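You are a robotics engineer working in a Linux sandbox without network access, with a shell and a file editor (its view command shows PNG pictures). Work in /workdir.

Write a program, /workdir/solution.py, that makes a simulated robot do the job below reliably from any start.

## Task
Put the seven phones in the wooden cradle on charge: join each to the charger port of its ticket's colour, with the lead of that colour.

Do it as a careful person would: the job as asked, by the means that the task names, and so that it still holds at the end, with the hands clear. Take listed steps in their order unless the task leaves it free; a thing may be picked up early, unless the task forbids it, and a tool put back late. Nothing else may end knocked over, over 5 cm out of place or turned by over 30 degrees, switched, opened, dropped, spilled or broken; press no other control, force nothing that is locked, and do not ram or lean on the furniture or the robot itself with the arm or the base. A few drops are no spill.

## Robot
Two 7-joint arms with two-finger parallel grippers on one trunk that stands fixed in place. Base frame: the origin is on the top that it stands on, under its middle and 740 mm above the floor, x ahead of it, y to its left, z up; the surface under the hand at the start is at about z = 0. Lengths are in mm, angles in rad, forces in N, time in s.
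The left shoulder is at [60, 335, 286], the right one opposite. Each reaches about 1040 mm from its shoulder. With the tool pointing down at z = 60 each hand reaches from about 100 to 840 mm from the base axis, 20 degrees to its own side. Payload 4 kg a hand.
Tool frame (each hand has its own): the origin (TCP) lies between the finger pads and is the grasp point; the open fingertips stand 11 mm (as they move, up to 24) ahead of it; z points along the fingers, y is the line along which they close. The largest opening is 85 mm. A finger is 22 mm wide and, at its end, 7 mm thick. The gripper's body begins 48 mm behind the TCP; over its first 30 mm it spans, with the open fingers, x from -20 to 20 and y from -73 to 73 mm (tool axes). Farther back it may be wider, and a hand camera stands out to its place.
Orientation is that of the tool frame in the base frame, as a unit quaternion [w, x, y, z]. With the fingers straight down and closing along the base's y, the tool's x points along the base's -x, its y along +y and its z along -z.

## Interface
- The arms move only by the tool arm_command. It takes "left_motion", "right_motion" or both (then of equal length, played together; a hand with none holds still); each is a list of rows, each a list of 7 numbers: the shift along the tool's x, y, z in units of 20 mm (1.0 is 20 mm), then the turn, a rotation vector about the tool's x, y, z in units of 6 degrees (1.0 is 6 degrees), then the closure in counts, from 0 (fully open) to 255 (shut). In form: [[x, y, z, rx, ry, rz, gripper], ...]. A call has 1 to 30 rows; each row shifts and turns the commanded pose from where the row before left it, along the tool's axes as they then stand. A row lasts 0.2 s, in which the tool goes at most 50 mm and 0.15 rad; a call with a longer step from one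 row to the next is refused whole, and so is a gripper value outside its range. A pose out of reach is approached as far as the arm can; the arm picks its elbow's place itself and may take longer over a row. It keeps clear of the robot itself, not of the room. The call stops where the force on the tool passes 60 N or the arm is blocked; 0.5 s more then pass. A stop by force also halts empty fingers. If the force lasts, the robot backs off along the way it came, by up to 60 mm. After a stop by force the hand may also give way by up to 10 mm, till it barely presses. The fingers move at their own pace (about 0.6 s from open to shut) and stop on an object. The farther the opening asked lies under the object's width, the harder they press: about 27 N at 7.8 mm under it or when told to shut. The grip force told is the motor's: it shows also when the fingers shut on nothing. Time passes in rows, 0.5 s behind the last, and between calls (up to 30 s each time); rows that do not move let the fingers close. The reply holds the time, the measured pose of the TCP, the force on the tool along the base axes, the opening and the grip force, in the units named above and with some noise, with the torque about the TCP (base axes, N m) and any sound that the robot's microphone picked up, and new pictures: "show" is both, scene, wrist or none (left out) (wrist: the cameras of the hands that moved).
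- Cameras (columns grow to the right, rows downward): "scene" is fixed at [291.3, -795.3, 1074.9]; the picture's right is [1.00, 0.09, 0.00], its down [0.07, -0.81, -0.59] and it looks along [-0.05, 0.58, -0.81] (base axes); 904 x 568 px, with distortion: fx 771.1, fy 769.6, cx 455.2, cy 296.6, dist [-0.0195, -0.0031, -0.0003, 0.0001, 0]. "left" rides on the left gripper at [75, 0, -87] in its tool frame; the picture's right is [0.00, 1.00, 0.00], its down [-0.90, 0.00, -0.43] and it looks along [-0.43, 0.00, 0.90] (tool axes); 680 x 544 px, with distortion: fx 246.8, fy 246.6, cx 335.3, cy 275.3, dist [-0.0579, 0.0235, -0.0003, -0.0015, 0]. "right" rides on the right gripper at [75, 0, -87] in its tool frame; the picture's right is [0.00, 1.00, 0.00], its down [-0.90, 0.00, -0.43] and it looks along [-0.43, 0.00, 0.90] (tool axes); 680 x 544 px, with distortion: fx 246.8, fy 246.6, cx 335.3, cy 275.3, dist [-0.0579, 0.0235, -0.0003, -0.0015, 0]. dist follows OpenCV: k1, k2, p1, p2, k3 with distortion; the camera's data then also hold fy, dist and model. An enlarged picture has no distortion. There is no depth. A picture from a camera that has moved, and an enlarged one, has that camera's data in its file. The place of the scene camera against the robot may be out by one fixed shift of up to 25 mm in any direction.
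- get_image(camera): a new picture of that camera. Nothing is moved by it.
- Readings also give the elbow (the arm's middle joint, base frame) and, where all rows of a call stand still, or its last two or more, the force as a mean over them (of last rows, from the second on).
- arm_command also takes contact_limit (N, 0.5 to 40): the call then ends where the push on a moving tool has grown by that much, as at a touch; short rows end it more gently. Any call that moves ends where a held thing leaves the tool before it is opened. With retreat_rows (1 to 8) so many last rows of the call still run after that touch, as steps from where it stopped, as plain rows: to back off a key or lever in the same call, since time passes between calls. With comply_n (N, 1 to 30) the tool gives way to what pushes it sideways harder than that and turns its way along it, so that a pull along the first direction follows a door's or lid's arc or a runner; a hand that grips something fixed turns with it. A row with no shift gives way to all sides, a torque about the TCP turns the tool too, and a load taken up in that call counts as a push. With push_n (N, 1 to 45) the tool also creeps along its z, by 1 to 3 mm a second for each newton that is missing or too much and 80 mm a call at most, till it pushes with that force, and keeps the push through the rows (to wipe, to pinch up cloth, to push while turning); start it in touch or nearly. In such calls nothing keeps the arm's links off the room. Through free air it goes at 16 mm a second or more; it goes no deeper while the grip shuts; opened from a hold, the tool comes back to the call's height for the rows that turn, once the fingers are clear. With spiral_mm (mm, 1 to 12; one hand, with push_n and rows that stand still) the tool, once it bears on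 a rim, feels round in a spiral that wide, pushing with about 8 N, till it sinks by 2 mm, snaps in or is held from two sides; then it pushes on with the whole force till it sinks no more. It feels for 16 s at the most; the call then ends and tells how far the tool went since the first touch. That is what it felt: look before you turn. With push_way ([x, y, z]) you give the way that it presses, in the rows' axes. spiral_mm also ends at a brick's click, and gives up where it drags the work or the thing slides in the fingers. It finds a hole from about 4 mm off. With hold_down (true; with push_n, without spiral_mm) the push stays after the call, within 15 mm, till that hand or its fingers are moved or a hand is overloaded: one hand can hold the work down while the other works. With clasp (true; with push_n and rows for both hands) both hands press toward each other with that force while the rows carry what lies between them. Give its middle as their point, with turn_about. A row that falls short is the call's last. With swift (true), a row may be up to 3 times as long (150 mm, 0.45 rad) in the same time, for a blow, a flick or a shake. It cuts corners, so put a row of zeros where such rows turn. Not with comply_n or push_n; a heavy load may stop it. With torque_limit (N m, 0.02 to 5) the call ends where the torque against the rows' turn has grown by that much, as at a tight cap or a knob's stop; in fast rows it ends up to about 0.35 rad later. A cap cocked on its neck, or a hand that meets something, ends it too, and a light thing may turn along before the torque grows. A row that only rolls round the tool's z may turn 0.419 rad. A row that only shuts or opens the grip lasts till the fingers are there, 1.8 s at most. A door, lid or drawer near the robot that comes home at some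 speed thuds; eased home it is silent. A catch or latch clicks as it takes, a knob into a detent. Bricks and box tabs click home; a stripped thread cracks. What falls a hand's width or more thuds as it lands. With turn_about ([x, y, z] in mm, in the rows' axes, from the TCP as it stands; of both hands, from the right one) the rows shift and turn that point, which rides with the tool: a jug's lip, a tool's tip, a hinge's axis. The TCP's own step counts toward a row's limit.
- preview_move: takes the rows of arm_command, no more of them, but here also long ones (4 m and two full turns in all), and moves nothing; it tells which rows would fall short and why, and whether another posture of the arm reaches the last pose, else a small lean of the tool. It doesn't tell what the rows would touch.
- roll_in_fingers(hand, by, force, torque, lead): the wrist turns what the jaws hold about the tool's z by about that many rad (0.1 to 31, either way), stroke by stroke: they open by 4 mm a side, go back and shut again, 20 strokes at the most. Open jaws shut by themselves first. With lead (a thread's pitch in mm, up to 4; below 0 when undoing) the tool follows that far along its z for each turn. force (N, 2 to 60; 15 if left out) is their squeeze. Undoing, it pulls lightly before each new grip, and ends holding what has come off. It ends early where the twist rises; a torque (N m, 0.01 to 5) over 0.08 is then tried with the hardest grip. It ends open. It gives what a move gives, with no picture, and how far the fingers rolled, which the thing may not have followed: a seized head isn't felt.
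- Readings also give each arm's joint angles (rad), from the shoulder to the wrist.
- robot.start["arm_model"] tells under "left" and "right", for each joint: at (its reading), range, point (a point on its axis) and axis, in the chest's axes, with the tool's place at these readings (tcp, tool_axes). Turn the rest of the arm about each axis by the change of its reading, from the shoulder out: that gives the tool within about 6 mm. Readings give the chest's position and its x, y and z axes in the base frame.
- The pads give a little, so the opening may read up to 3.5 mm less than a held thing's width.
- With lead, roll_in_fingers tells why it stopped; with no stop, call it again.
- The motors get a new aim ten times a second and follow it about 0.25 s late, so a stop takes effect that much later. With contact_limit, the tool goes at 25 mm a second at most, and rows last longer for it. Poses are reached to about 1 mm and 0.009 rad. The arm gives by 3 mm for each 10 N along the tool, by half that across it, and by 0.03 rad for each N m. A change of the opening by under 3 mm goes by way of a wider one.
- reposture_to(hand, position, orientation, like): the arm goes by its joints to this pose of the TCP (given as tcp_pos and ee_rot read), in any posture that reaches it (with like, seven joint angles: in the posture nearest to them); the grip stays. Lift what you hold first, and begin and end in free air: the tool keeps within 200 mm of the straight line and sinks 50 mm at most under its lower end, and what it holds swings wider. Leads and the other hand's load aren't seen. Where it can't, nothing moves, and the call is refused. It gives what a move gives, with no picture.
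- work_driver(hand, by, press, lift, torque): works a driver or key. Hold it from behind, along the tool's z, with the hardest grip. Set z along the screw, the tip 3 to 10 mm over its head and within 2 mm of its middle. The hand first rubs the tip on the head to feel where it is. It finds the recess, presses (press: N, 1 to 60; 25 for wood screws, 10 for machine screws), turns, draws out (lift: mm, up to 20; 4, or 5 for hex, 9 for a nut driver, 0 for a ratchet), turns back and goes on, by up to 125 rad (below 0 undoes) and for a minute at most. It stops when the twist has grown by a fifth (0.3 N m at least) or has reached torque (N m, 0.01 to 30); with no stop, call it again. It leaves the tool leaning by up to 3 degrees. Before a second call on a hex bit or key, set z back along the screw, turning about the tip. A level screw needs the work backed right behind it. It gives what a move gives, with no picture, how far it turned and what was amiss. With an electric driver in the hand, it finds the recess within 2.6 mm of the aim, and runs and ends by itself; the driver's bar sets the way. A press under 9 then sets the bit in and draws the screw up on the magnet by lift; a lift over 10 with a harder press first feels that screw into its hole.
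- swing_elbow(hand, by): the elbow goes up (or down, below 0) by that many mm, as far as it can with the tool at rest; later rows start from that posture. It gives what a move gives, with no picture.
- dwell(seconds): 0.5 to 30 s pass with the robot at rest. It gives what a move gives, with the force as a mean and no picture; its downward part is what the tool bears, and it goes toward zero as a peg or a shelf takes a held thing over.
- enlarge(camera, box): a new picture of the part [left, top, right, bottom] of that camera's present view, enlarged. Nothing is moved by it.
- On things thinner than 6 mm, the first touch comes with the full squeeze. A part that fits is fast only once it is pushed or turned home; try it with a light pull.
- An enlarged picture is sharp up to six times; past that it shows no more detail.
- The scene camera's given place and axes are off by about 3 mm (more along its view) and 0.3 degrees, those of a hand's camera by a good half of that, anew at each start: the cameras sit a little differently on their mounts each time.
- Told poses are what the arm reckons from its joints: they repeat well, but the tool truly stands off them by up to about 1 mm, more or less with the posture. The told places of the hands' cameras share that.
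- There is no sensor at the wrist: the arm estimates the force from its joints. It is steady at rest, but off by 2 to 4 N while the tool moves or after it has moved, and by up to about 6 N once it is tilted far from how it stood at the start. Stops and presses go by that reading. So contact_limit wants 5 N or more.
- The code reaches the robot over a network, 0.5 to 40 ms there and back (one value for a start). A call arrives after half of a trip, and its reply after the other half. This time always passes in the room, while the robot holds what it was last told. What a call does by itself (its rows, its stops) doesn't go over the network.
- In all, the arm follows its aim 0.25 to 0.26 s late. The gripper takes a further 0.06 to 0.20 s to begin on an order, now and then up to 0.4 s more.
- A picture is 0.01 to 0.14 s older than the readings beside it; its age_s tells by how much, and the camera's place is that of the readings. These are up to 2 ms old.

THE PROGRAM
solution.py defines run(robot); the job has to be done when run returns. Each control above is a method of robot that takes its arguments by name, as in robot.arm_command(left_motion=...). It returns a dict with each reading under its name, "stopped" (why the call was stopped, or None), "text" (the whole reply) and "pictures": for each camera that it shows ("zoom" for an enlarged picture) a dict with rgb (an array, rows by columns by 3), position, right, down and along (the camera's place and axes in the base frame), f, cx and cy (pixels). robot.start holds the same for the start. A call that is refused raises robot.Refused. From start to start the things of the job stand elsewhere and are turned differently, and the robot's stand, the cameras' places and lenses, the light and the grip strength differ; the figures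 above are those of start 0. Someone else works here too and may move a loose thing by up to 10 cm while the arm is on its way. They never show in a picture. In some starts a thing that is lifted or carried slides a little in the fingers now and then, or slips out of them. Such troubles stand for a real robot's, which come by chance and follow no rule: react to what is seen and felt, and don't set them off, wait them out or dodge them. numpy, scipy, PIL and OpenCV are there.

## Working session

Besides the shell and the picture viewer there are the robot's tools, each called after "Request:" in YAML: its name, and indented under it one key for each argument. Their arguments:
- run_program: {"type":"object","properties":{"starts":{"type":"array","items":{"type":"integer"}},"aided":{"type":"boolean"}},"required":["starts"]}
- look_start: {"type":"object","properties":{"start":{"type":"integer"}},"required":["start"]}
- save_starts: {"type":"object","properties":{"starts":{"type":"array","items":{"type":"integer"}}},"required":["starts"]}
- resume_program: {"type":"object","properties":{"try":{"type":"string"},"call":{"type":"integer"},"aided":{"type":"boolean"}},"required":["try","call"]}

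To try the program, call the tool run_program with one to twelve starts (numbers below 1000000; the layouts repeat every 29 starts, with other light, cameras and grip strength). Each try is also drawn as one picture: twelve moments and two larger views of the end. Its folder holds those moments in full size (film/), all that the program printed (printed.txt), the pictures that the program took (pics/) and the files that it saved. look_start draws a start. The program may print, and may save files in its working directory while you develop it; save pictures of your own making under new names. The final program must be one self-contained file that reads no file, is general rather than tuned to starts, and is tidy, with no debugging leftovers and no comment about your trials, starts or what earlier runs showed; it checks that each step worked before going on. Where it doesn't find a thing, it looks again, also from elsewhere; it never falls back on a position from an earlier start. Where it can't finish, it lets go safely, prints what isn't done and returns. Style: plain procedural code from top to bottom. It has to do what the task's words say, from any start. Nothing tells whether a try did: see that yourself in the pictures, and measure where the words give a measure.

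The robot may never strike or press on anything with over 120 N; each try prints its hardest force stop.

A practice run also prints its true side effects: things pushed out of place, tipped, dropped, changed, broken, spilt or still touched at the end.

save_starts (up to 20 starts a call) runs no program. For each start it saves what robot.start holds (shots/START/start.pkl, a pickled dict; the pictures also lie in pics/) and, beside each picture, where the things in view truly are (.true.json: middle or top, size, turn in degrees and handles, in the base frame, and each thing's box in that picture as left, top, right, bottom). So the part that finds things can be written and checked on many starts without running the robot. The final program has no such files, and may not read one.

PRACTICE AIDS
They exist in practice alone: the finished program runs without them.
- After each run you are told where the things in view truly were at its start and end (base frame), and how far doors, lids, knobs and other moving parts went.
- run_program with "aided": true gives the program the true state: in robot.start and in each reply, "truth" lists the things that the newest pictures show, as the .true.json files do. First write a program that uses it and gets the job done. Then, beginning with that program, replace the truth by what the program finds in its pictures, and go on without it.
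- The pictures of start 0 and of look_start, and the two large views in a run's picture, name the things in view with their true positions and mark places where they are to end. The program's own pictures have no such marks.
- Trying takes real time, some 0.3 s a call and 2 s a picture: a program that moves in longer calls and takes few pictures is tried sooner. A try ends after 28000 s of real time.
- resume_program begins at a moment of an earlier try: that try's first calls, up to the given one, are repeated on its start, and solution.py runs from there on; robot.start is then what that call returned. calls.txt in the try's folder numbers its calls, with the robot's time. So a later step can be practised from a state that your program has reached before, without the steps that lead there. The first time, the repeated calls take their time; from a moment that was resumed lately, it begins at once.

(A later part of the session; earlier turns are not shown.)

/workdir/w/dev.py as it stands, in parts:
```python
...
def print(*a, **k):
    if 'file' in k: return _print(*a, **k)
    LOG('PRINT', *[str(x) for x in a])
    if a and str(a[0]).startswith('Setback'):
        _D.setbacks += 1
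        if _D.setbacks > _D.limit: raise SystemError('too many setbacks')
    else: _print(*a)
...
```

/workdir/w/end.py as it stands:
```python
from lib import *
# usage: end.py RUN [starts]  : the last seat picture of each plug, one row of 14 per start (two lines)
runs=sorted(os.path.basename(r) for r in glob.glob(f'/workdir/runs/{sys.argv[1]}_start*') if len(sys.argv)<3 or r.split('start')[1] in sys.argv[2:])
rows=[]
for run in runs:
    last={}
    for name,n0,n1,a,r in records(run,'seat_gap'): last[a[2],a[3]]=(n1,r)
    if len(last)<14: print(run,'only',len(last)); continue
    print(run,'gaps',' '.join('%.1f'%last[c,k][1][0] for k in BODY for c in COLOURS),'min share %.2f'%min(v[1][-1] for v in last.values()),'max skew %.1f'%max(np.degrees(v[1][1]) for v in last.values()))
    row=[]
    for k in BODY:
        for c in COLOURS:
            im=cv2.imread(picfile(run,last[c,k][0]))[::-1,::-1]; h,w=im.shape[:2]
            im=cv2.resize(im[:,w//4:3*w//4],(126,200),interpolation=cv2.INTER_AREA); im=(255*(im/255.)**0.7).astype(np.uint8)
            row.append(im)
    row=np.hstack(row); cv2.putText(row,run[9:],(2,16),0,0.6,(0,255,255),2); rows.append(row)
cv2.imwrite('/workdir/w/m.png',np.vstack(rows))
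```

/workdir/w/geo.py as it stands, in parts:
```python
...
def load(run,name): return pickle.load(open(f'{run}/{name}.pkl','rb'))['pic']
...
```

Request:
run_program:
  starts: [144,145,148,150,151,153,156,157,160,166,167,171]

```text
start 144: the program ran to its end; ended at 1010 s after 587 calls; force stops 0; side effects: none; picture: runs/032_start144/film.png
truly, at the start (base frame, mm): blue charging lead middle [212.0, 131.0, 3.0]; blue wide plug middle [308.0, 128.0, 5.0], turned -104.0 degrees; blue narrow plug middle [300.0, 90.0, 4.0], turned -105.0 degrees; yellow charging lead middle [327.0, 257.0, 2.0]; yellow wide plug middle [419.0, 291.0, 4.0], turned -81.0 degrees; yellow narrow plug middle [423.0, 251.0, 4.0], turned -81.0 degrees; red charging lead middle [273.0, 173.0, 2.0]; red wide plug middle [357.0, 223.0, 4.0], turned -71.0 degrees; red narrow plug middle [369.0, 185.0, 4.0], turned -71.0 degrees; white charging lead middle [247.0, -39.0, 2.0]; white wide plug middle [344.0, -21.0, 4.0], turned -91.0 degrees; white narrow plug middle [341.0, -61.0, 4.0], turned -91.0 degrees; green charging lead middle [221.0, -103.0, 2.0]; green wide plug middle [319.0, -96.0, 4.0], turned -97.0 degrees; green narrow plug middle [312.0, -135.0, 4.0], turned -97.0 degrees; purple charging lead middle [271.0, 25.0, 2.0]
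truly, at the end (base frame, mm): blue charging lead middle [345.0, 208.0, 50.0]; blue wide plug middle [388.0, 130.0, 26.0], turned -90.0 degrees; blue narrow plug middle [458.0, 258.0, 73.0], turned -90.0 degrees; yellow charging lead middle [351.0, 153.0, 29.0]; yellow wide plug middle [388.0, 180.0, 26.0], turned -90.0 degrees; yellow narrow plug middle [458.0, 182.0, 73.0], turned -90.0 degrees; red charging lead middle [340.0, 76.0, 61.0]; red wide plug middle [389.0, 30.0, 26.0], turned -90.0 degrees; red narrow plug middle [458.0, 106.0, 73.0], turned -90.0 degrees; white charging lead middle [350.0, 39.0, 28.0]; white wide plug middle [388.0, 80.0, 26.0], turned -90.0 degrees; white narrow plug middle [457.0, 29.0, 74.0], turned -90.0 degrees; green charging lead middle [342.0, -70.0, 62.0]; green wide plug middle [389.0, -120.0, 26.0], turned -90.0 degrees; green narrow plug middle [458.0, -46.0, 73.0], turned -90.0 degrees; purple charging lead middle [341.0, -83.0, 30.0]

start 145: the program ran to its end; ended at 982 s after 586 calls; force stops 0; side effects: none; picture: runs/032_start145/film.png
truly, at the start (base frame, mm): blue charging lead middle [214.0, 42.0, 3.0]; blue wide plug middle [305.0, 76.0, 4.0], turned -81.0 degrees; blue narrow plug middle [310.0, 37.0, 4.0], turned -81.0 degrees; yellow charging lead middle [223.0, 264.0, 2.0]; yellow wide plug middle [315.0, 231.0, 4.0], turned -122.0 degrees; yellow narrow plug middle [293.0, 198.0, 4.0], turned -122.0 degrees; red charging lead middle [276.0, 129.0, 2.0]; red wide plug middle [370.0, 156.0, 4.0], turned -86.0 degrees; red narrow plug middle [372.0, 116.0, 4.0], turned -86.0 degrees; white charging lead middle [263.0, -84.0, 2.0]; white wide plug middle [360.0, -77.0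, 4.0], turned -98.0 degrees; white narrow plug middle [353.0, -116.0, 4.0], turned -98.0 degrees; green charging lead middle [248.0, -165.0, 2.0]; green wide plug middle [345.0, -153.0, 4.0], turned -95.0 degrees; green narrow plug middle [340.0, -193.0, 4.0], turned -95.0 degrees; purple charging lead middle [285.0, 39.0, 2.0]
truly, at the end (base frame, mm): blue charging lead middle [345.0, 158.0, 50.0]; blue wide plug middle [389.0, 80.0, 26.0], turned -90.0 degrees; blue narrow plug middle [458.0, 208.0, 73.0], turned -90.0 degrees; yellow charging lead middle [351.0, 103.0, 29.0]; yellow wide plug middle [388.0, 130.0, 26.0], turned -90.0 degrees; yellow narrow plug middle [457.0, 131.0, 73.0], turned -90.0 degrees; red charging lead middle [343.0, 35.0, 58.0]; red wide plug middle [389.0, -20.0, 26.0], turned -90.0 degrees; red narrow plug middle [458.0, 56.0, 73.0], turned -90.0 degrees; white charging lead middle [345.0, -7.0, 28.0]; white wide plug middle [388.0, 30.0, 26.0], turned -90.0 degrees; white narrow plug middle [458.0, -20.0, 73.0], turned -90.0 degrees; green charging lead middle [342.0, -121.0, 63.0]; green wide plug middle [389.0, -170.0, 26.0], turned -90.0 degrees; green narrow plug middle [458.0, -96.0, 73.0], turned -90.0 degrees; purple charging lead middle [341.0, -133.0, 30.0]

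start 148: the program ran to its end; ended at 909 s after 552 calls; force stops 0; side effects: none; picture: runs/032_start148/film.png
truly, at the start (base frame, mm): blue charging lead middle [217.0, 124.0, 2.0]; blue wide plug middle [315.0, 125.0, 4.0], turned -101.0 degrees; blue narrow plug middle [306.0, 86.0, 4.0], turned -101.0 degrees; yellow charging lead middle [255.0, 251.0, 2.0]; yellow wide plug middle [347.0, 281.0, 4.0], turned -84.0 degrees; yellow narrow plug middle [351.0, 241.0, 4.0], turned -84.0 degrees; red charging lead middle [234.0, 190.0, 2.0]; red wide plug middle [331.0, 201.0, 4.0], turned -95.0 degrees; red narrow plug middle [326.0, 161.0, 4.0], turned -95.0 degrees; white charging lead middle [255.0, -62.0, 2.0]; white wide plug middle [346.0, -27.0, 4.0], turned -81.0 degrees; white narrow plug middle [351.0, -67.0, 4.0], turned -81.0 degrees; green charging lead middle [250.0, -120.0, 2.0]; green wide plug middle [347.0, -102.0, 4.0], turned -90.0 degrees; green narrow plug middle [343.0, -141.0, 4.0], turned -92.0 degrees; purple charging lead middle [250.0, 30.0, 2.0]
truly, at the end (base frame, mm): blue charging lead middle [345.0, 208.0, 50.0]; blue wide plug middle [388.0, 130.0, 26.0], turned -90.0 degrees; blue narrow plug middle [458.0, 258.0, 73.0], turned -90.0 degrees; yellow charging lead middle [351.0, 153.0, 29.0]; yellow wide plug middle [388.0, 180.0, 26.0], turned -90.0 degrees; yellow narrow plug middle [458.0, 182.0, 73.0], turned -90.0 degrees; red charging lead middle [343.0, 85.0, 57.0]; red wide plug middle [389.0, 30.0, 26.0], turned -90.0 degrees; red narrow plug middle [458.0, 106.0, 73.0], turned -90.0 degrees; white charging lead middle [350.0, 39.0, 29.0]; white wide plug middle [388.0, 80.0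, 26.0], turned -90.0 degrees; white narrow plug middle [457.0, 29.0, 74.0], turned -90.0 degrees; green charging lead middle [342.0, -71.0, 63.0]; green wide plug middle [389.0, -120.0, 26.0], turned -90.0 degrees; green narrow plug middle [458.0, -46.0, 73.0], turned -90.0 degrees; purple charging lead middle [341.0, -83.0, 31.0]

start 150: the program ran to its end; ended at 945 s after 558 calls; force stops 0; side effects: none; picture: runs/032_start150/film.png
truly, at the start (base frame, mm): blue charging lead middle [221.0, 10.0, 2.0]; blue wide plug middle [317.0, 27.0, 4.0], turned -91.0 degrees; blue narrow plug middle [315.0, -13.0, 4.0], turned -91.0 degrees; yellow charging lead middle [168.0, 110.0, 3.0]; yellow wide plug middle [241.0, 176.0, 4.0], turned -58.0 degrees; yellow narrow plug middle [259.0, 141.0, 4.0], turned -59.0 degrees; red charging lead middle [163.0, 54.0, 2.0]; red wide plug middle [251.0, 95.0, 4.0], turned -75.0 degrees; red narrow plug middle [260.0, 58.0, 4.0], turned -77.0 degrees; white charging lead middle [197.0, -148.0, 2.0]; white wide plug middle [292.0, -124.0, 4.0], turned -88.0 degrees; white narrow plug middle [292.0, -164.0, 4.0], turned -88.0 degrees; green charging lead middle [172.0, -235.0, 2.0]; green wide plug middle [265.0, -205.0, 4.0], turned -84.0 degrees; green narrow plug middle [268.0, -244.0, 4.0], turned -84.0 degrees; purple charging lead middle [193.0, -75.0, 2.0]
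truly, at the end (base frame, mm): blue charging lead middle [295.0, 108.0, 51.0]; blue wide plug middle [338.0, 30.0, 26.0], turned -90.0 degrees; blue narrow plug middle [408.0, 158.0, 73.0], turned -90.0 degrees; yellow charging lead middle [301.0, 53.0, 29.0]; yellow wide plug middle [338.0, 80.0, 26.0], turned -90.0 degrees; yellow narrow plug middle [407.0, 81.0, 73.0], turned -90.0 degrees; red charging lead middle [293.0, -15.0, 57.0]; red wide plug middle [339.0, -70.0, 26.0], turned -90.0 degrees; red narrow plug middle [408.0, 6.0, 73.0], turned -90.0 degrees; white charging lead middle [300.0, -61.0, 28.0]; white wide plug middle [339.0, -20.0, 26.0], turned -90.0 degrees; white narrow plug middle [407.0, -70.0, 74.0], turned -90.0 degrees; green charging lead middle [292.0, -172.0, 62.0]; green wide plug middle [339.0, -220.0, 26.0], turned -90.0 degrees; green narrow plug middle [408.0, -146.0, 73.0], turned -90.0 degrees; purple charging lead middle [292.0, -183.0, 30.0]

start 151: the program ran to its end; ended at 1284 s after 749 calls; force stops 0; side effects: none; picture: runs/032_start151/film.png
truly, at the start (base frame, mm): blue charging lead middle [195.0, 84.0, 4.0]; blue wide plug middle [282.0, 129.0, 4.0], turned -75.0 degrees; blue narrow plug middle [290.0, 91.0, 4.0], turned -73.0 degrees; yellow charging lead middle [206.0, 233.0, 3.0]; yellow wide plug middle [292.0, 288.0, 4.0], turned -66.0 degrees; yellow narrow plug middle [295.0, 250.0, 4.0], turned -65.0 degrees; red charging lead middle [247.0, 185.0, 3.0]; red wide plug middle [341.0, 204.0, 4.0], turned -91.0 degrees; red narrow plug middle [343.0, 164.0, 4.0], turned -91.0 degrees; white charging lead middle [239.0, -41.0, 2.0]; white wide plug middle [336.0,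 -26.0, 4.0], turned -93.0 degrees; white narrow plug middle [333.0, -65.0, 4.0], turned -93.0 degrees; green charging lead middle [240.0, -120.0, 2.0]; green wide plug middle [336.0, -103.0, 4.0], turned -92.0 degrees; green narrow plug middle [334.0, -143.0, 4.0], turned -92.0 degrees; purple charging lead middle [256.0, 55.0, 2.0]
truly, at the end (base frame, mm): blue charging lead middle [345.0, 208.0, 50.0]; blue wide plug middle [388.0, 130.0, 26.0], turned -90.0 degrees; blue narrow plug middle [458.0, 258.0, 73.0], turned -90.0 degrees; yellow charging lead middle [350.0, 154.0, 29.0]; yellow wide plug middle [388.0, 180.0, 26.0], turned -90.0 degrees; yellow narrow plug middle [458.0, 182.0, 73.0], turned -90.0 degrees; red charging lead middle [344.0, 87.0, 56.0]; red wide plug middle [388.0, 30.0, 27.0], turned -90.0 degrees; red narrow plug middle [458.0, 106.0, 73.0], turned -90.0 degrees; white charging lead middle [345.0, 43.0, 28.0]; white wide plug middle [388.0, 80.0, 26.0], turned -90.0 degrees; white narrow plug middle [458.0, 31.0, 73.0], turned -91.0 degrees; green charging lead middle [342.0, -70.0, 63.0]; green wide plug middle [389.0, -120.0, 26.0], turned -90.0 degrees; green narrow plug middle [458.0, -46.0, 73.0], turned -90.0 degrees; purple charging lead middle [341.0, -83.0, 32.0]

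start 153: the program ran to its end; ended at 965 s after 575 calls; force stops 0; side effects: none; picture: runs/032_start153/film.png
truly, at the start (base frame, mm): blue charging lead middle [223.0, 62.0, 2.0]; blue wide plug middle [320.0, 73.0, 4.0], turned -95.0 degrees; blue narrow plug middle [315.0, 33.0, 4.0], turned -95.0 degrees; yellow charging lead middle [279.0, 238.0, 2.0]; yellow wide plug middle [368.0, 279.0, 4.0], turned -77.0 degrees; yellow narrow plug middle [375.0, 240.0, 4.0], turned -77.0 degrees; red charging lead middle [174.0, 143.0, 2.0]; red wide plug middle [271.0, 151.0, 4.0], turned -97.0 degrees; red narrow plug middle [265.0, 112.0, 4.0], turned -97.0 degrees; white charging lead middle [237.0, -93.0, 2.0]; white wide plug middle [333.0, -75.0, 4.0], turned -91.0 degrees; white narrow plug middle [330.0, -115.0, 4.0], turned -91.0 degrees; green charging lead middle [181.0, -188.0, 2.0]; green wide plug middle [275.0, -162.0, 4.0], turned -87.0 degrees; green narrow plug middle [276.0, -202.0, 4.0], turned -87.0 degrees; purple charging lead middle [251.0, -31.0, 2.0]
truly, at the end (base frame, mm): blue charging lead middle [345.0, 158.0, 50.0]; blue wide plug middle [389.0, 80.0, 26.0], turned -90.0 degrees; blue narrow plug middle [457.0, 207.0, 73.0], turned -90.0 degrees; yellow charging lead middle [351.0, 104.0, 29.0]; yellow wide plug middle [388.0, 130.0, 26.0], turned -90.0 degrees; yellow narrow plug middle [458.0, 132.0, 73.0], turned -90.0 degrees; red charging lead middle [343.0, 35.0, 57.0]; red wide plug middle [389.0, -20.0, 26.0], turned -90.0 degrees; red narrow plug middle [458.0, 56.0, 73.0], turned -90.0 degrees; white charging lead middle [350.0, -11.0, 28.0]; white wide plug middle [389.0, 30.0,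 26.0], turned -90.0 degrees; white narrow plug middle [457.0, -20.0, 73.0], turned -90.0 degrees; green charging lead middle [342.0, -118.0, 60.0]; green wide plug middle [389.0, -170.0, 26.0], turned -90.0 degrees; green narrow plug middle [458.0, -95.0, 73.0], turned -90.0 degrees; purple charging lead middle [342.0, -133.0, 30.0]

start 156: the program ran to its end; ended at 1569 s after 876 calls; force stops 0; side effects: none; picture: runs/032_start156/film.png
truly, at the start (base frame, mm): blue charging lead middle [253.0, 97.0, 2.0]; blue wide plug middle [348.0, 120.0, 4.0], turned -88.0 degrees; blue narrow plug middle [348.0, 80.0, 4.0], turned -88.0 degrees; yellow charging lead middle [264.0, 275.0, 3.0]; yellow wide plug middle [358.0, 303.0, 4.0], turned -86.0 degrees; yellow narrow plug middle [358.0, 264.0, 4.0], turned -86.0 degrees; red charging lead middle [265.0, 221.0, 3.0]; red wide plug middle [361.0, 215.0, 5.0], turned -106.0 degrees; red narrow plug middle [352.0, 176.0, 4.0], turned -106.0 degrees; white charging lead middle [270.0, -50.0, 2.0]; white wide plug middle [365.0, -27.0, 4.0], turned -89.0 degrees; white narrow plug middle [365.0, -69.0, 4.0], turned -89.0 degrees; green charging lead middle [276.0, -73.0, 6.0]; green wide plug middle [366.0, -101.0, 5.0], turned -113.0 degrees; green narrow plug middle [365.0, -53.0, 5.0], turned -71.0 degrees; purple charging lead middle [272.0, 32.0, 2.0]
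truly, at the end (base frame, mm): blue charging lead middle [345.0, 208.0, 49.0]; blue wide plug middle [388.0, 130.0, 26.0], turned -90.0 degrees; blue narrow plug middle [457.0, 258.0, 73.0], turned -90.0 degrees; yellow charging lead middle [351.0, 154.0, 29.0]; yellow wide plug middle [388.0, 180.0, 26.0], turned -90.0 degrees; yellow narrow plug middle [458.0, 182.0, 73.0], turned -90.0 degrees; red charging lead middle [340.0, 81.0, 58.0]; red wide plug middle [388.0, 30.0, 26.0], turned -90.0 degrees; red narrow plug middle [458.0, 106.0, 73.0], turned -90.0 degrees; white charging lead middle [350.0, 39.0, 27.0]; white wide plug middle [388.0, 80.0, 26.0], turned -90.0 degrees; white narrow plug middle [457.0, 29.0, 74.0], turned -90.0 degrees; green charging lead middle [350.0, -70.0, 68.0]; green wide plug middle [389.0, -120.0, 26.0], turned 90.0 degrees; green narrow plug middle [458.0, -46.0, 73.0], turned 90.0 degrees; purple charging lead middle [340.0, -84.0, 32.0]

start 157: the program ran to its end; ended at 1015 s after 611 calls; force stops 0; side effects: none; picture: runs/032_start157/film.png
truly, at the start (base frame, mm): blue charging lead middle [202.0, 148.0, 2.0]; blue wide plug middle [296.0, 121.0, 4.0], turned -118.0 degrees; blue narrow plug middle [277.0, 86.0, 4.0], turned -118.0 degrees; yellow charging lead middle [276.0, 301.0, 2.0]; yellow wide plug middle [371.0, 325.0, 4.0], turned -88.0 degrees; yellow narrow plug middle [371.0, 285.0, 4.0], turned -88.0 degrees; red charging lead middle [275.0, 154.0, 5.0]; red wide plug middle [371.0, 156.0, 4.0], turned -97.0 degrees; red narrow plug middle [365.0, 116.0, 4.0], turned -97.0 degrees; white charging lead middle [204.0, -55.0, 2.0]; white wide plug middle [296.0, -22.0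, 4.0], turned -82.0 degrees; white narrow plug middle [300.0, -62.0, 4.0], turned -82.0 degrees; green charging lead middle [276.0, -90.0, 2.0]; green wide plug middle [371.0, -61.0, 4.0], turned -92.0 degrees; green narrow plug middle [368.0, -101.0, 4.0], turned -92.0 degrees; purple charging lead middle [277.0, 6.0, 2.0]
truly, at the end (base frame, mm): blue charging lead middle [345.0, 208.0, 50.0]; blue wide plug middle [389.0, 130.0, 26.0], turned -90.0 degrees; blue narrow plug middle [457.0, 258.0, 73.0], turned -90.0 degrees; yellow charging lead middle [351.0, 153.0, 29.0]; yellow wide plug middle [389.0, 180.0, 26.0], turned -90.0 degrees; yellow narrow plug middle [458.0, 182.0, 73.0], turned -90.0 degrees; red charging lead middle [342.0, 88.0, 57.0]; red wide plug middle [389.0, 30.0, 26.0], turned -90.0 degrees; red narrow plug middle [458.0, 106.0, 73.0], turned -90.0 degrees; white charging lead middle [345.0, 42.0, 27.0]; white wide plug middle [389.0, 80.0, 26.0], turned -90.0 degrees; white narrow plug middle [457.0, 30.0, 73.0], turned -91.0 degrees; green charging lead middle [344.0, -84.0, 69.0]; green wide plug middle [388.0, -120.0, 26.0], turned -90.0 degrees; green narrow plug middle [458.0, -46.0, 73.0], turned -90.0 degrees; purple charging lead middle [341.0, -88.0, 33.0]

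start 160: the program ran to its end; ended at 933 s after 560 calls; force stops 0; side effects: none; picture: runs/032_start160/film.png
truly, at the start (base frame, mm): blue charging lead middle [282.0, 97.0, 2.0]; blue wide plug middle [377.0, 74.0, 4.0], turned -115.0 degrees; blue narrow plug middle [359.0, 39.0, 4.0], turned -115.0 degrees; yellow charging lead middle [183.0, 216.0, 2.0]; yellow wide plug middle [280.0, 225.0, 4.0], turned -97.0 degrees; yellow narrow plug middle [274.0, 185.0, 4.0], turned -97.0 degrees; red charging lead middle [277.0, 150.0, 4.0]; red wide plug middle [358.0, 209.0, 4.0], turned -74.0 degrees; red narrow plug middle [368.0, 170.0, 4.0], turned -74.0 degrees; white charging lead middle [197.0, -116.0, 2.0]; white wide plug middle [284.0, -72.0, 4.0], turned -74.0 degrees; white narrow plug middle [293.0, -110.0, 4.0], turned -74.0 degrees; green charging lead middle [269.0, -164.0, 2.0]; green wide plug middle [361.0, -130.0, 4.0], turned -82.0 degrees; green narrow plug middle [365.0, -170.0, 4.0], turned -82.0 degrees; purple charging lead middle [252.0, -25.0, 2.0]
truly, at the end (base frame, mm): blue charging lead middle [345.0, 158.0, 51.0]; blue wide plug middle [388.0, 80.0, 26.0], turned -90.0 degrees; blue narrow plug middle [458.0, 208.0, 73.0], turned -90.0 degrees; yellow charging lead middle [351.0, 103.0, 29.0]; yellow wide plug middle [388.0, 130.0, 26.0], turned -90.0 degrees; yellow narrow plug middle [458.0, 132.0, 73.0], turned -90.0 degrees; red charging lead middle [343.0, 25.0, 63.0]; red wide plug middle [389.0, -20.0, 26.0], turned -90.0 degrees; red narrow plug middle [458.0, 56.0, 73.0], turned -90.0 degrees; white charging lead middle [350.0, -11.0, 28.0]; white wide plug middle [388.0, 30.0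, 26.0], turned -90.0 degrees; white narrow plug middle [457.0, -20.0, 74.0], turned -90.0 degrees; green charging lead middle [342.0, -121.0, 63.0]; green wide plug middle [389.0, -170.0, 26.0], turned -90.0 degrees; green narrow plug middle [458.0, -96.0, 73.0], turned -90.0 degrees; purple charging lead middle [341.0, -134.0, 31.0]

start 166: the program ran to its end; ended at 1060 s after 622 calls; force stops 0; side effects: none; picture: runs/032_start166/film.png
truly, at the start (base frame, mm): blue charging lead middle [248.0, 156.0, 3.0]; blue wide plug middle [346.0, 176.0, 4.0], turned -89.0 degrees; blue narrow plug middle [340.0, 136.0, 4.0], turned -90.0 degrees; yellow charging lead middle [204.0, 360.0, 2.0]; yellow wide plug middle [298.0, 336.0, 4.0], turned -116.0 degrees; yellow narrow plug middle [280.0, 301.0, 4.0], turned -116.0 degrees; red charging lead middle [224.0, 261.0, 2.0]; red wide plug middle [321.0, 253.0, 4.0], turned -107.0 degrees; red narrow plug middle [308.0, 215.0, 4.0], turned -107.0 degrees; white charging lead middle [254.0, -14.0, 2.0]; white wide plug middle [345.0, 22.0, 4.0], turned -80.0 degrees; white narrow plug middle [350.0, -18.0, 4.0], turned -80.0 degrees; green charging lead middle [206.0, -71.0, 2.0]; green wide plug middle [302.0, -53.0, 4.0], turned -91.0 degrees; green narrow plug middle [300.0, -93.0, 4.0], turned -91.0 degrees; purple charging lead middle [240.0, 104.0, 4.0]
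truly, at the end (base frame, mm): blue charging lead middle [343.0, 255.0, 54.0]; blue wide plug middle [388.0, 180.0, 26.0], turned -90.0 degrees; blue narrow plug middle [457.0, 308.0, 73.0], turned -90.0 degrees; yellow charging lead middle [350.0, 204.0, 29.0]; yellow wide plug middle [388.0, 230.0, 26.0], turned -90.0 degrees; yellow narrow plug middle [457.0, 231.0, 73.0], turned -90.0 degrees; red charging lead middle [343.0, 135.0, 57.0]; red wide plug middle [388.0, 80.0, 26.0], turned -90.0 degrees; red narrow plug middle [457.0, 156.0, 73.0], turned -90.0 degrees; white charging lead middle [351.0, 89.0, 28.0]; white wide plug middle [388.0, 130.0, 26.0], turned -90.0 degrees; white narrow plug middle [457.0, 79.0, 74.0], turned -90.0 degrees; green charging lead middle [342.0, -24.0, 64.0]; green wide plug middle [388.0, -70.0, 26.0], turned -90.0 degrees; green narrow plug middle [458.0, 4.0, 73.0], turned -90.0 degrees; purple charging lead middle [340.0, -32.0, 31.0]

start 167: the program ran to its end; ended at 1207 s after 719 calls; force stops 0; side effects: none; picture: runs/032_start167/film.png
truly, at the start (base frame, mm): blue charging lead middle [219.0, 22.0, 2.0]; blue wide plug middle [316.0, 26.0, 4.0], turned -99.0 degrees; blue narrow plug middle [309.0, -13.0, 4.0], turned -99.0 degrees; yellow charging lead middle [142.0, 131.0, 2.0]; yellow wide plug middle [230.0, 172.0, 4.0], turned -77.0 degrees; yellow narrow plug middle [239.0, 133.0, 4.0], turned -77.0 degrees; red charging lead middle [217.0, 101.0, 2.0]; red wide plug middle [314.0, 127.0, 4.0], turned -97.0 degrees; red narrow plug middle [308.0, 88.0, 4.0], turned -97.0 degrees; white charging lead middle [233.0, -178.0, 2.0]; white wide plug middle [315.0, -126.0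, 4.0], turned -69.0 degrees; white narrow plug middle [329.0, -164.0, 4.0], turned -69.0 degrees; green charging lead middle [219.0, -239.0, 2.0]; green wide plug middle [310.0, -204.0, 4.0], turned -82.0 degrees; green narrow plug middle [315.0, -244.0, 4.0], turned -82.0 degrees; purple charging lead middle [200.0, -70.0, 2.0]
truly, at the end (base frame, mm): blue charging lead middle [295.0, 108.0, 50.0]; blue wide plug middle [339.0, 30.0, 26.0], turned -90.0 degrees; blue narrow plug middle [408.0, 158.0, 73.0], turned -90.0 degrees; yellow charging lead middle [301.0, 53.0, 29.0]; yellow wide plug middle [338.0, 80.0, 26.0], turned -90.0 degrees; yellow narrow plug middle [408.0, 82.0, 73.0], turned -90.0 degrees; red charging lead middle [295.0, -33.0, 71.0]; red wide plug middle [339.0, -70.0, 26.0], turned -90.0 degrees; red narrow plug middle [408.0, 6.0, 73.0], turned -90.0 degrees; white charging lead middle [295.0, -57.0, 28.0]; white wide plug middle [339.0, -20.0, 26.0], turned -90.0 degrees; white narrow plug middle [408.0, -70.0, 73.0], turned -90.0 degrees; green charging lead middle [292.0, -170.0, 60.0]; green wide plug middle [339.0, -220.0, 26.0], turned -90.0 degrees; green narrow plug middle [407.0, -146.0, 73.0], turned -90.0 degrees; purple charging lead middle [291.0, -183.0, 30.0]

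start 171: the program ran to its end; ended at 1045 s after 635 calls; force stops 0; side effects: none; picture: runs/032_start171/film.png
truly, at the start (base frame, mm): blue charging lead middle [240.0, 109.0, 3.0]; blue wide plug middle [336.0, 128.0, 5.0], turned -91.0 degrees; blue narrow plug middle [335.0, 88.0, 4.0], turned -91.0 degrees; yellow charging lead middle [372.0, 352.0, 2.0]; yellow wide plug middle [463.0, 317.0, 4.0], turned -123.0 degrees; yellow narrow plug middle [441.0, 284.0, 4.0], turned -123.0 degrees; red charging lead middle [263.0, 154.0, 3.0]; red wide plug middle [345.0, 206.0, 4.0], turned -69.0 degrees; red narrow plug middle [358.0, 169.0, 4.0], turned -70.0 degrees; white charging lead middle [250.0, -46.0, 2.0]; white wide plug middle [345.0, -26.0, 4.0], turned -90.0 degrees; white narrow plug middle [344.0, -66.0, 4.0], turned -90.0 degrees; green charging lead middle [232.0, -134.0, 2.0]; green wide plug middle [326.0, -107.0, 4.0], turned -86.0 degrees; green narrow plug middle [327.0, -147.0, 4.0], turned -86.0 degrees; purple charging lead middle [205.0, 35.0, 2.0]
truly, at the end (base frame, mm): blue charging lead middle [345.0, 208.0, 50.0]; blue wide plug middle [389.0, 130.0, 26.0], turned -90.0 degrees; blue narrow plug middle [458.0, 258.0, 73.0], turned -90.0 degrees; yellow charging lead middle [350.0, 154.0, 29.0]; yellow wide plug middle [389.0, 180.0, 26.0], turned -90.0 degrees; yellow narrow plug middle [458.0, 182.0, 73.0], turned -90.0 degrees; red charging lead middle [343.0, 85.0, 58.0]; red wide plug middle [389.0, 30.0, 26.0], turned -90.0 degrees; red narrow plug middle [458.0, 106.0, 73.0], turned -90.0 degrees; white charging lead middle [350.0, 39.0, 28.0]; white wide plug middle [389.0, 80.0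, 26.0], turned -90.0 degrees; white narrow plug middle [457.0, 29.0, 74.0], turned -90.0 degrees; green charging lead middle [342.0, -72.0, 63.0]; green wide plug middle [389.0, -120.0, 26.0], turned -90.0 degrees; green narrow plug middle [458.0, -46.0, 73.0], turned -90.0 degrees; purple charging lead middle [341.0, -84.0, 31.0]
```

```bash
cd /workdir; python3 w/lg.py 032 | grep -E "!|TWIST|LAY|pinch|pop|UNP" ; python3 w/end.py 032 | cut -c1-140; python3 -c "
import cv2; im=cv2.imread('w/m.png'); cv2.imwrite('w/m.png',cv2.resize(im,None,fx=0.62,fy=0.62,interpolation=cv2.INTER_AREA))"; cat runs/032_start*/printed.txt | head
```

```text
start144 [bl] 35:Ple [re] 63:Ple 81:Sye 111:Fye [pu] 147:Ple 165:Sbl 194:Fbl 220:Swh 249:Fwh [gr] 285:Ple 303:Sre pinch 313:LAYle 313:Ple 330:Sre 359:Fre 385:Spu 414:Fpu 442:Sor 471:For 498:Sgr 534:Fgr #586 t1010  END real 1662.93 cpu 59.93
start145 [re] 35:Ple [bl] 63:Ple [pu] 90:Ple 108:Sye 136:Fye 164:Sbl 193:Fbl 219:Swh 248:Fwh [gr] 285:Ple 303:Sre 333:Fre 361:Spu 390:Fpu 418:Sor 429:LAYri 447:Sor 476:For 503:Sgr 533:Fgr #585 t982  END real 1719.50 cpu 59.32
start151 [bl] 35:Ple [pu] 62:Ple [re] 90:Ple 107:Sye !119 grip on yellow lead missed! 126:Sye 137:LAYle 137:Ple 154:Sye TWIST 172:LAYle 172:Ple 189:Sye pinch 205:LAYle 205:Ple 222:Sye TWIST 240:LAYle 240:Ple 257:Sye pinch 275:LAYle 275:Ple 292:Sye 320:Fye 352:Sbl 381:Fbl 407:Swh 435:Fwh [gr] 472:Ple 490:Sre 520:Fre 546:Spu 576:Fpu 604:Sor 633:For 660:Sgr 696:Fgr #748 t1284  END real 2053.02 cpu 81.24
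start153 [re] 35:Ple [bl] 62:Ple 79:Sye 107:Fye [pu] 143:Ple 160:Sbl 189:Fbl 215:Swh 244:Fwh 272:Sre 302:Fre [gr] 340:Ple {341 thud} !341 stopped in row 12 (left hand): held thing left tool; commanded pose is! [gr] 358:Ple 376:Spu 405:Fpu 433:Sor 465:For 492:Sgr 522:Fgr #574 t965  END real 1631.74 cpu 59.10
start156 [bl] 35:Ple [re] 63:Ple 80:Sye 109:Fye [pu] 145:Ple 163:Sbl 192:Fbl 218:Swh 247:Fwh [gr] 283:Ple [or] 311:Ple 328:Sre 338:LAYle 338:Ple 355:Sre pinch 365:LAYle 365:Ple 382:Sre pinch 398:LAYle 398:Ple 415:Sre pinch 431:LAYle 431:Ple 448:Sre pinch 464:LAYle 481:Sre 511:Fre 538:Spu 567:Fpu 596:Sor 625:For 653:Sgr TWIST 672:LAYle 672:Ple 690:Sgr pinch 712:LAYle 712:Ple 729:Sgr TWIST 748:LAYle 748:Ple 766:Sgr pinch 776:LAYle 776:Ple 793:Sgr 823:Fgr #875 t1569  END real 2373.79 cpu 92.25
start157 [re] 35:Ple [bl] 63:Ple 80:Sye 109:Fye [pu] 147:Ple 165:Sbl 194:Fbl 220:Swh 248:Fwh [gr] 285:Ple 303:Sre 333:Fre [or] 369:Ple 387:Spu 416:Fpu 444:Sor 479:For 507:Sgr 537:Fgr {550 left the} !550 stopped in row 2 (right hand): held thing left tool; commanded pose is! 551:Fgr #610 t1015  END real 1696.12 cpu 64.45
start166 [re] 35:Ple [pu] 63:Ple [bl] pinch 97:Ple 114:Sye 142:Fye 170:Sbl TWIST 189:LAYle 189:Ple 206:Sbl pinch 216:LAYle 216:Ple 233:Sbl 261:Fbl 287:Swh 316:Fwh [gr] 352:Ple 369:Sre 399:Fre 425:Spu 455:Fpu 483:Sor 512:For 539:Sgr 569:Fgr #621 t1060  END real 1856.94 cpu 63.27
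start167 [re] 35:Ple [bl] 62:Ple 80:Sye 108:Fye [pu] 144:Ple 161:Sbl 190:Fbl 216:Swh 245:Fwh [gr] 282:Ple 300:Sre 310:LAYle 310:Ple 327:Sre 357:Fre 385:Spu 414:Fpu !427 no plug of purple lead was found that can be gripped! 427:Fpu !447 no plug of purple lead was found that can be gripped! 447:Fpu !467 no plug of purple lead was found that can be gripped! 467:Fpu !487 no plug of purple lead was found that can be gripped! 494:UNPLUGpu {500 pop} 501:LAYri 519:Spu 548:Fpu 575:Sor 607:For 634:Sgr 664:Fgr #718 t1208  END real 1936.64 cpu 79.40
start171 [bl] 35:Ple [re] 63:Ple 80:Sye pinch 90:LAYle 90:Ple 108:Sye !124 grip on yellow lead missed! 131:Sye !147 grip on yellow lead missed! 154:Sye 183:Fye [pu] 219:Ple 236:Sbl 265:Fbl 291:Swh 319:Fwh [gr] 356:Ple 374:Sre 404:Fre 430:Spu 459:Fpu 487:Sor 519:For 546:Sgr 582:Fgr #634 t1045  END real 1822.52 cpu 67.96
032_start144 gaps 0.3 -0.2 -0.5 -0.2 -0.5 -0.5 0.0 -0.3 -0.2 0.1 -0.3 -1.0 0.3 -0.1 min share 0.42 max skew 1.2
032_start145 gaps -0.0 0.4 -0.4 -0.1 -0.6 0.1 -0.6 -0.5 -0.3 -0.7 -0.3 -0.8 0.0 -0.1 min share 0.54 max skew 0.6
032_start148 gaps -1.0 -0.6 -1.1 -0.2 -0.7 -0.8 -0.4 -1.7 -1.2 -1.9 -1.2 -2.0 -0.9 -1.5 min share 0.59 max skew 0.4
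032_start150 gaps -1.7 -1.1 -1.0 -0.6 -0.8 -1.3 -1.7 -0.9 -0.8 -1.2 -1.4 -1.2 -1.1 -1.6 min share 0.51 max skew 0.6
032_start151 gaps -0.2 -0.4 -0.8 -0.1 -0.7 -0.3 -0.5 -1.2 -0.7 -0.8 -1.0 -0.7 -0.7 -0.3 min share 0.56 max skew 0.7
032_start153 gaps 0.2 -0.4 0.1 -0.4 -0.4 0.0 -0.6 -0.7 -0.6 -0.5 -0.2 -0.1 -0.4 -0.3 min share 0.47 max skew 0.7
032_start156 gaps -2.3 -1.9 -3.2 -1.9 -2.7 -2.3 -2.4 -2.3 -0.4 -3.2 -2.2 -2.0 -0.8 -2.5 min share 0.48 max skew 0.8
032_start157 gaps -0.3 0.8 -0.1 0.9 -0.2 0.7 -0.1 -1.2 0.5 -0.8 -0.1 -0.6 0.4 -0.4 min share 0.62 max skew 0.8
032_start160 gaps -0.5 -0.8 -0.7 -0.8 -0.8 -0.7 -1.1 -1.4 -2.5 -1.1 -1.3 -0.8 -1.8 -0.9 min share 0.44 max skew 0.6
032_start166 gaps -0.9 -0.4 -2.3 -0.1 -2.0 -0.2 -0.6 -2.6 -0.5 -3.9 -1.0 -5.2 -0.8 -2.1 min share 0.45 max skew 1.0
032_start167 gaps -0.7 0.4 0.1 0.6 0.3 -0.2 -1.3 -0.5 0.6 -1.1 -0.5 -1.8 -0.1 -1.8 min share 0.47 max skew 1.0
032_start171 gaps 0.1 0.5 0.3 0.4 0.4 0.6 0.2 -0.9 -0.4 -0.2 -0.1 -0.1 -0.4 -0.5 min share 0.46 max skew 0.5
```

View /workdir/w/m.png

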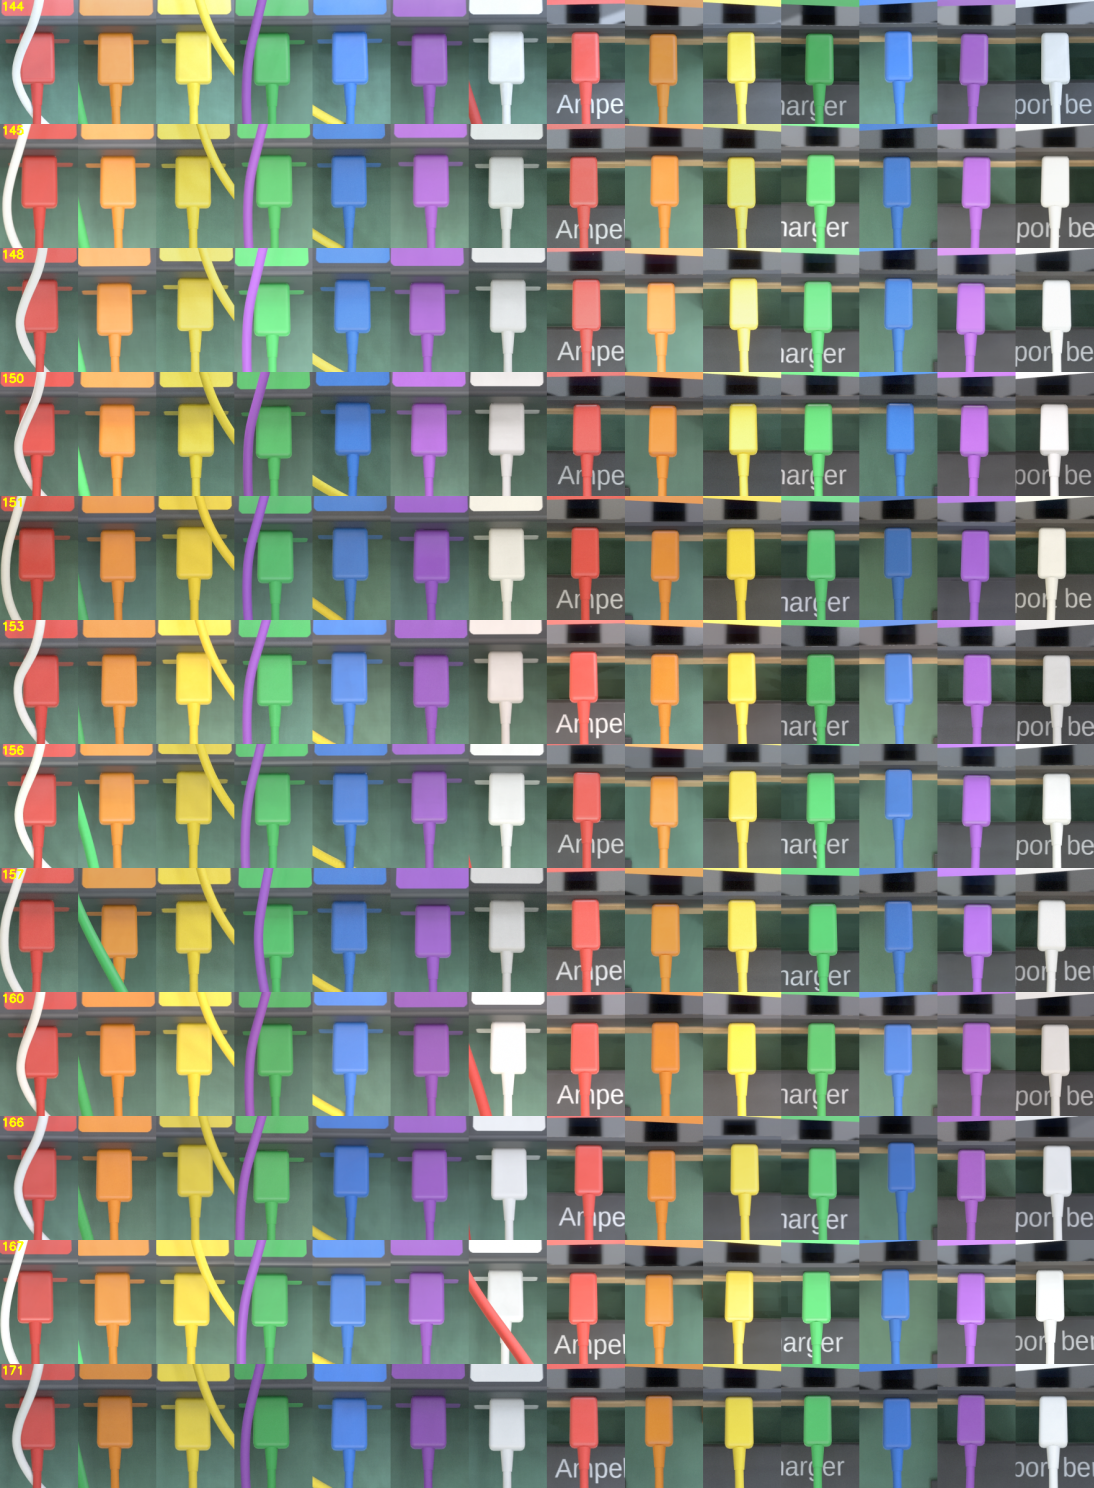

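```bash
cd /workdir && python3 w/lg.py 032_start167 400 448 | grep -E "seen|plan_grip|guesses|lies|PRINT" | cut -c1-260; grep -E "measure_port|find_ports" runs/032_start166/log.txt | cut -c1-60 | head -8; python3 w/v.py 4 032s167:404,421,427,440 032s156:361,388,421,454
```

```text
#404 plug_lies_near = True
#421 seen = (<purple narrow [233.5 -241.5 2.1] ypr[131.7 -4.9 100.7] s0.23>)
#427 seen = (<purple narrow [235.6 -248.4 4.] ypr[-57.9 0.1 3.8] s0.81>)
#427 PRINT Setback: no plug of the purple lead was found that can be gripped
#434 guesses_on = (<purple narrow [232.7 -247.2 3.] ypr[-60. -0. 0.] s1.00>, <purple wide [338.7 -115.2 3.] ypr[0. -0. 0.] s0.86>)
#441 seen = (<purple narrow [235.6 -248.6 4.1] ypr[-58. 1.3 2.] s0.79>)
#447 seen = ()
#447 PRINT Setback: no plug of the purple lead was found that can be gripped
#18 t24  find_ports  = {14}
#136 t243        measure_port  = ([398.   229.25  26.  ], A(
#158 t277        measure_port  = ([468.83 230.75  72.5 ], A(
#255 t469        measure_port  = ([398.24 179.04  26.  ], A(
#275 t496        measure_port  = ([469.06 306.88  72.5 ], A(
#310 t555        measure_port  = ([398.13 129.09  26.  ], A(
#330 t581        measure_port  = ([468.27  79.43  72.5 ], A(
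#393 t701        measure_port  = ([397.77  79.45  26.  ], A(
```

View /workdir/w/m.png

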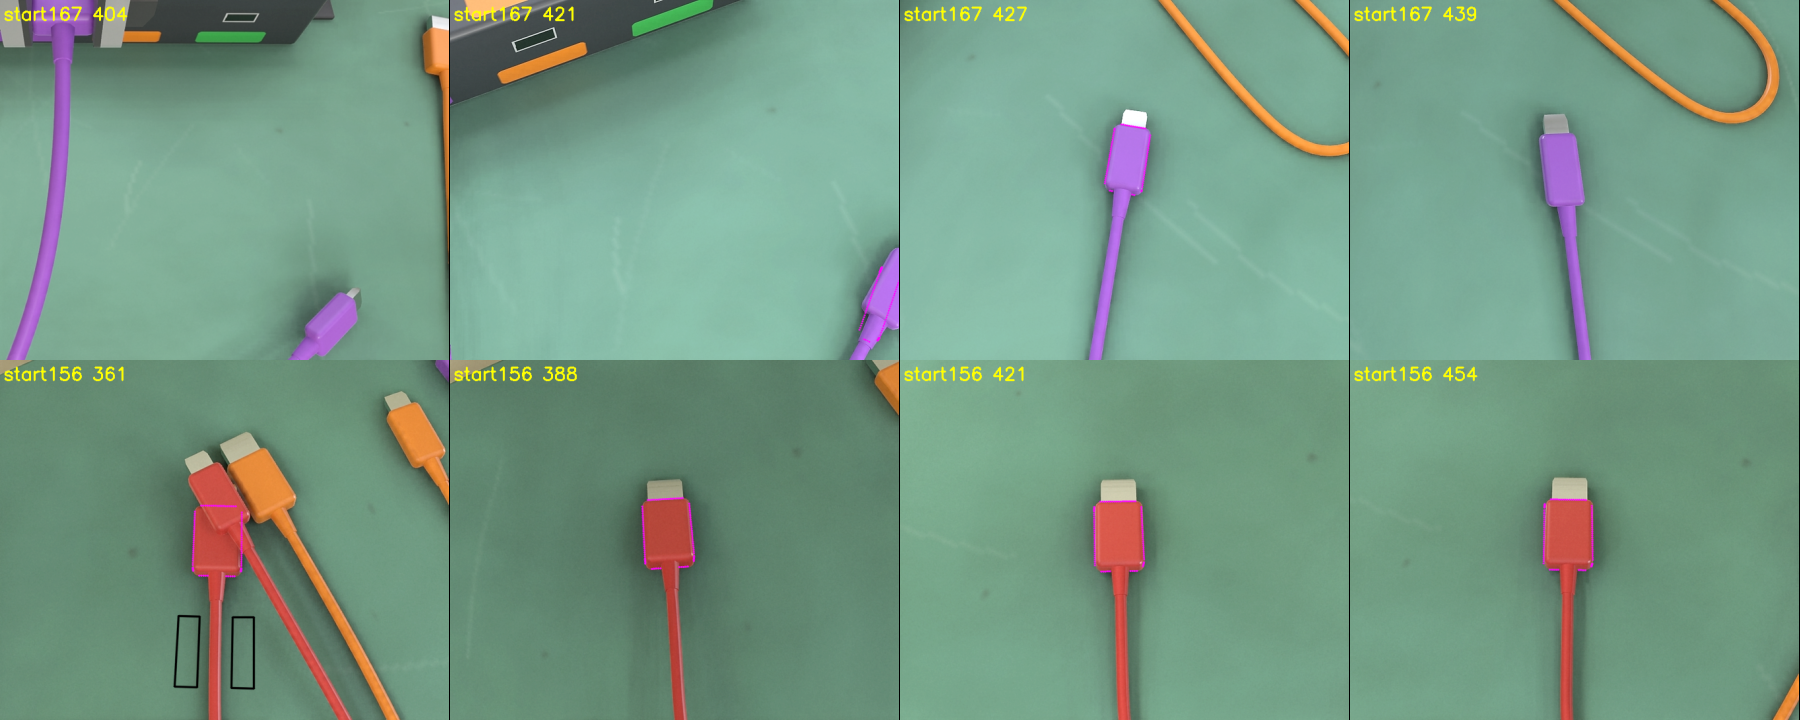

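```bash
cd /workdir && python3 w/lg.py 032_start156 328 490 | grep -E "seen|plan_grip|free_strip|>lay_out" | cut -c1-200; python3 - <<'E'
import pickle,numpy as np
s=pickle.load(open('shots/0/start.pkl','rb'))
m=s['arm_model']['right']
J=m['joints'] if 'joints' in m else m
print(m.keys() if isinstance(m,dict) else type(m))
for j in (J if isinstance(J,list) else J.values()): print(j)
E
```

```text
#334 seen = (<red narrow [543.8 516.2 2.9] ypr[83.9 -3.4 1.3] s0.81>, <red wide [506.4 509.0 2.6] ypr[81.9 -3.1 -0.6] s0.75>)
#334 plan_grip = <[543.3 511.2 24.7] ypr[-83.9 -0. 0.] o19.5 held=<red narrow w12.5 rTrue [-5. -0. 21.7] ypr[0. -0. 0.]> room=2.5 s5.20>
#338 free_strip = -115.61
#338 >lay_out left -115.61
#361 seen = (<red wide [302.4 497.8 2.7] ypr[59.2 -0.2 0.4] s0.46>)
#361 plan_grip = <[284.0 466.7 24.2] ypr[-59. -0. 0.] o10.6 held=<red wide w3.6 rFalse [-36.0 0. 20.2] ypr[0. -0. 0.]> room=2.5 s3.84>
#365 free_strip = -115.61
#365 >lay_out left -115.61
#388 seen = (<red wide [218.9 504.6 4.2] ypr[64.2 -9.4 0.7] s0.78>)
#394 seen = (<red narrow [310.2 455.1 5.5] ypr[52.2 2.5 68.6] s0.75>)
#394 plan_grip = <[290.0 429.9 24.2] ypr[-50.3 -0. 0.] o10.6 held=<red narrow w3.6 rFalse [-32.3 0. 18.6] ypr[-0. 2.5 0.]> room=2.5 s1.87>
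#398 free_strip = -115.61
#398 >lay_out left -115.61
#421 seen = (<red wide [224.4 452.4 4.2] ypr[116.1 -4.3 3.2] s0.65>)
#427 seen = (<red narrow [320.6 506.8 10.7] ypr[96.3 -0.2 2.1] s0.85>)
#427 plan_grip = <[324.3 471.7 29.4] ypr[-94.8 -0. 0.] o10.6 held=<red narrow w3.6 rFalse [-35.3 0. 18.7] ypr[-0. -0.2 -0.]> room=2.5 s1.85>
#431 free_strip = -115.61
#431 >lay_out left -115.61
#454 seen = (<red wide [234.3 452.5 3.9] ypr[120.5 1.2 4.] s0.64>)
#460 seen = (<red narrow [321.1 505.0 12.3] ypr[103.2 -2.2 -2.] s0.52>)
#460 plan_grip = <[331.4 462.5 32.8] ypr[-104.5 -0. 0.] o10.6 held=<red narrow w3.6 rFalse [-43.7 -0. 20.4] ypr[-0. -2.2 -0.]> room=1.9 s1.23>
#464 >lay_out left None
#488 seen = (<red wide [289.4 -50.2 3.9] ypr[45. 0.5 -2.4] s0.58>, <red narrow [333.5 -81.7 4.0] ypr[56. -2.3 5.] s0.53>)
#488 plan_grip = <[285.8 -53.8 24.7] ypr[-45. -0. 0.] o23.0 held=<red wide w16.0 rTrue [-5. 0. 20.7] ypr[0. -0. 0.]> room=2.5 s7.20>
dict_keys(['at', 'range', 'point', 'axis', 'slides', 'tcp', 'tool_axes'])
[-0.03421, 0.34435, -0.68975, 1.4954, 0.22026, 1.38003, 2.47331]
[[-3.05433, 3.05433], [-2.19911, 2.19911], [-3.05433, 3.05433], [0.03491, 2.53073], [-3.05433, 3.05433], [-2.04204, 2.04204], [-3.05433, 3.05433]]
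[[60.0, -330.0, -128.3], [59.8, -335.4, 0.0], [130.6, -344.2, 198.1], [197.9, -341.6, 397.5], [354.9, -209.7, 359.5], [436.4, -145.1, 339.5], [436.4, -144.8, 172.1]]
[[0.0, 0.0, 1.0], [0.0342, 0.9994, 0.0], [-0.3373, 0.0116, -0.9413], [-0.5722, 0.7915, 0.2148], [-0.7708, -0.6085, 0.1887], [-0.6196, 0.7849, 0.0002], [-0.0005, -0.0007, 1.0]]
[False, False, False, False, False, False, False]
[436.5, -144.7, 30.0]
[[-1.0, 0.0, -0.0005], [0.0, 1.0, 0.0007], [0.0005, 0.0007, -1.0]]
```

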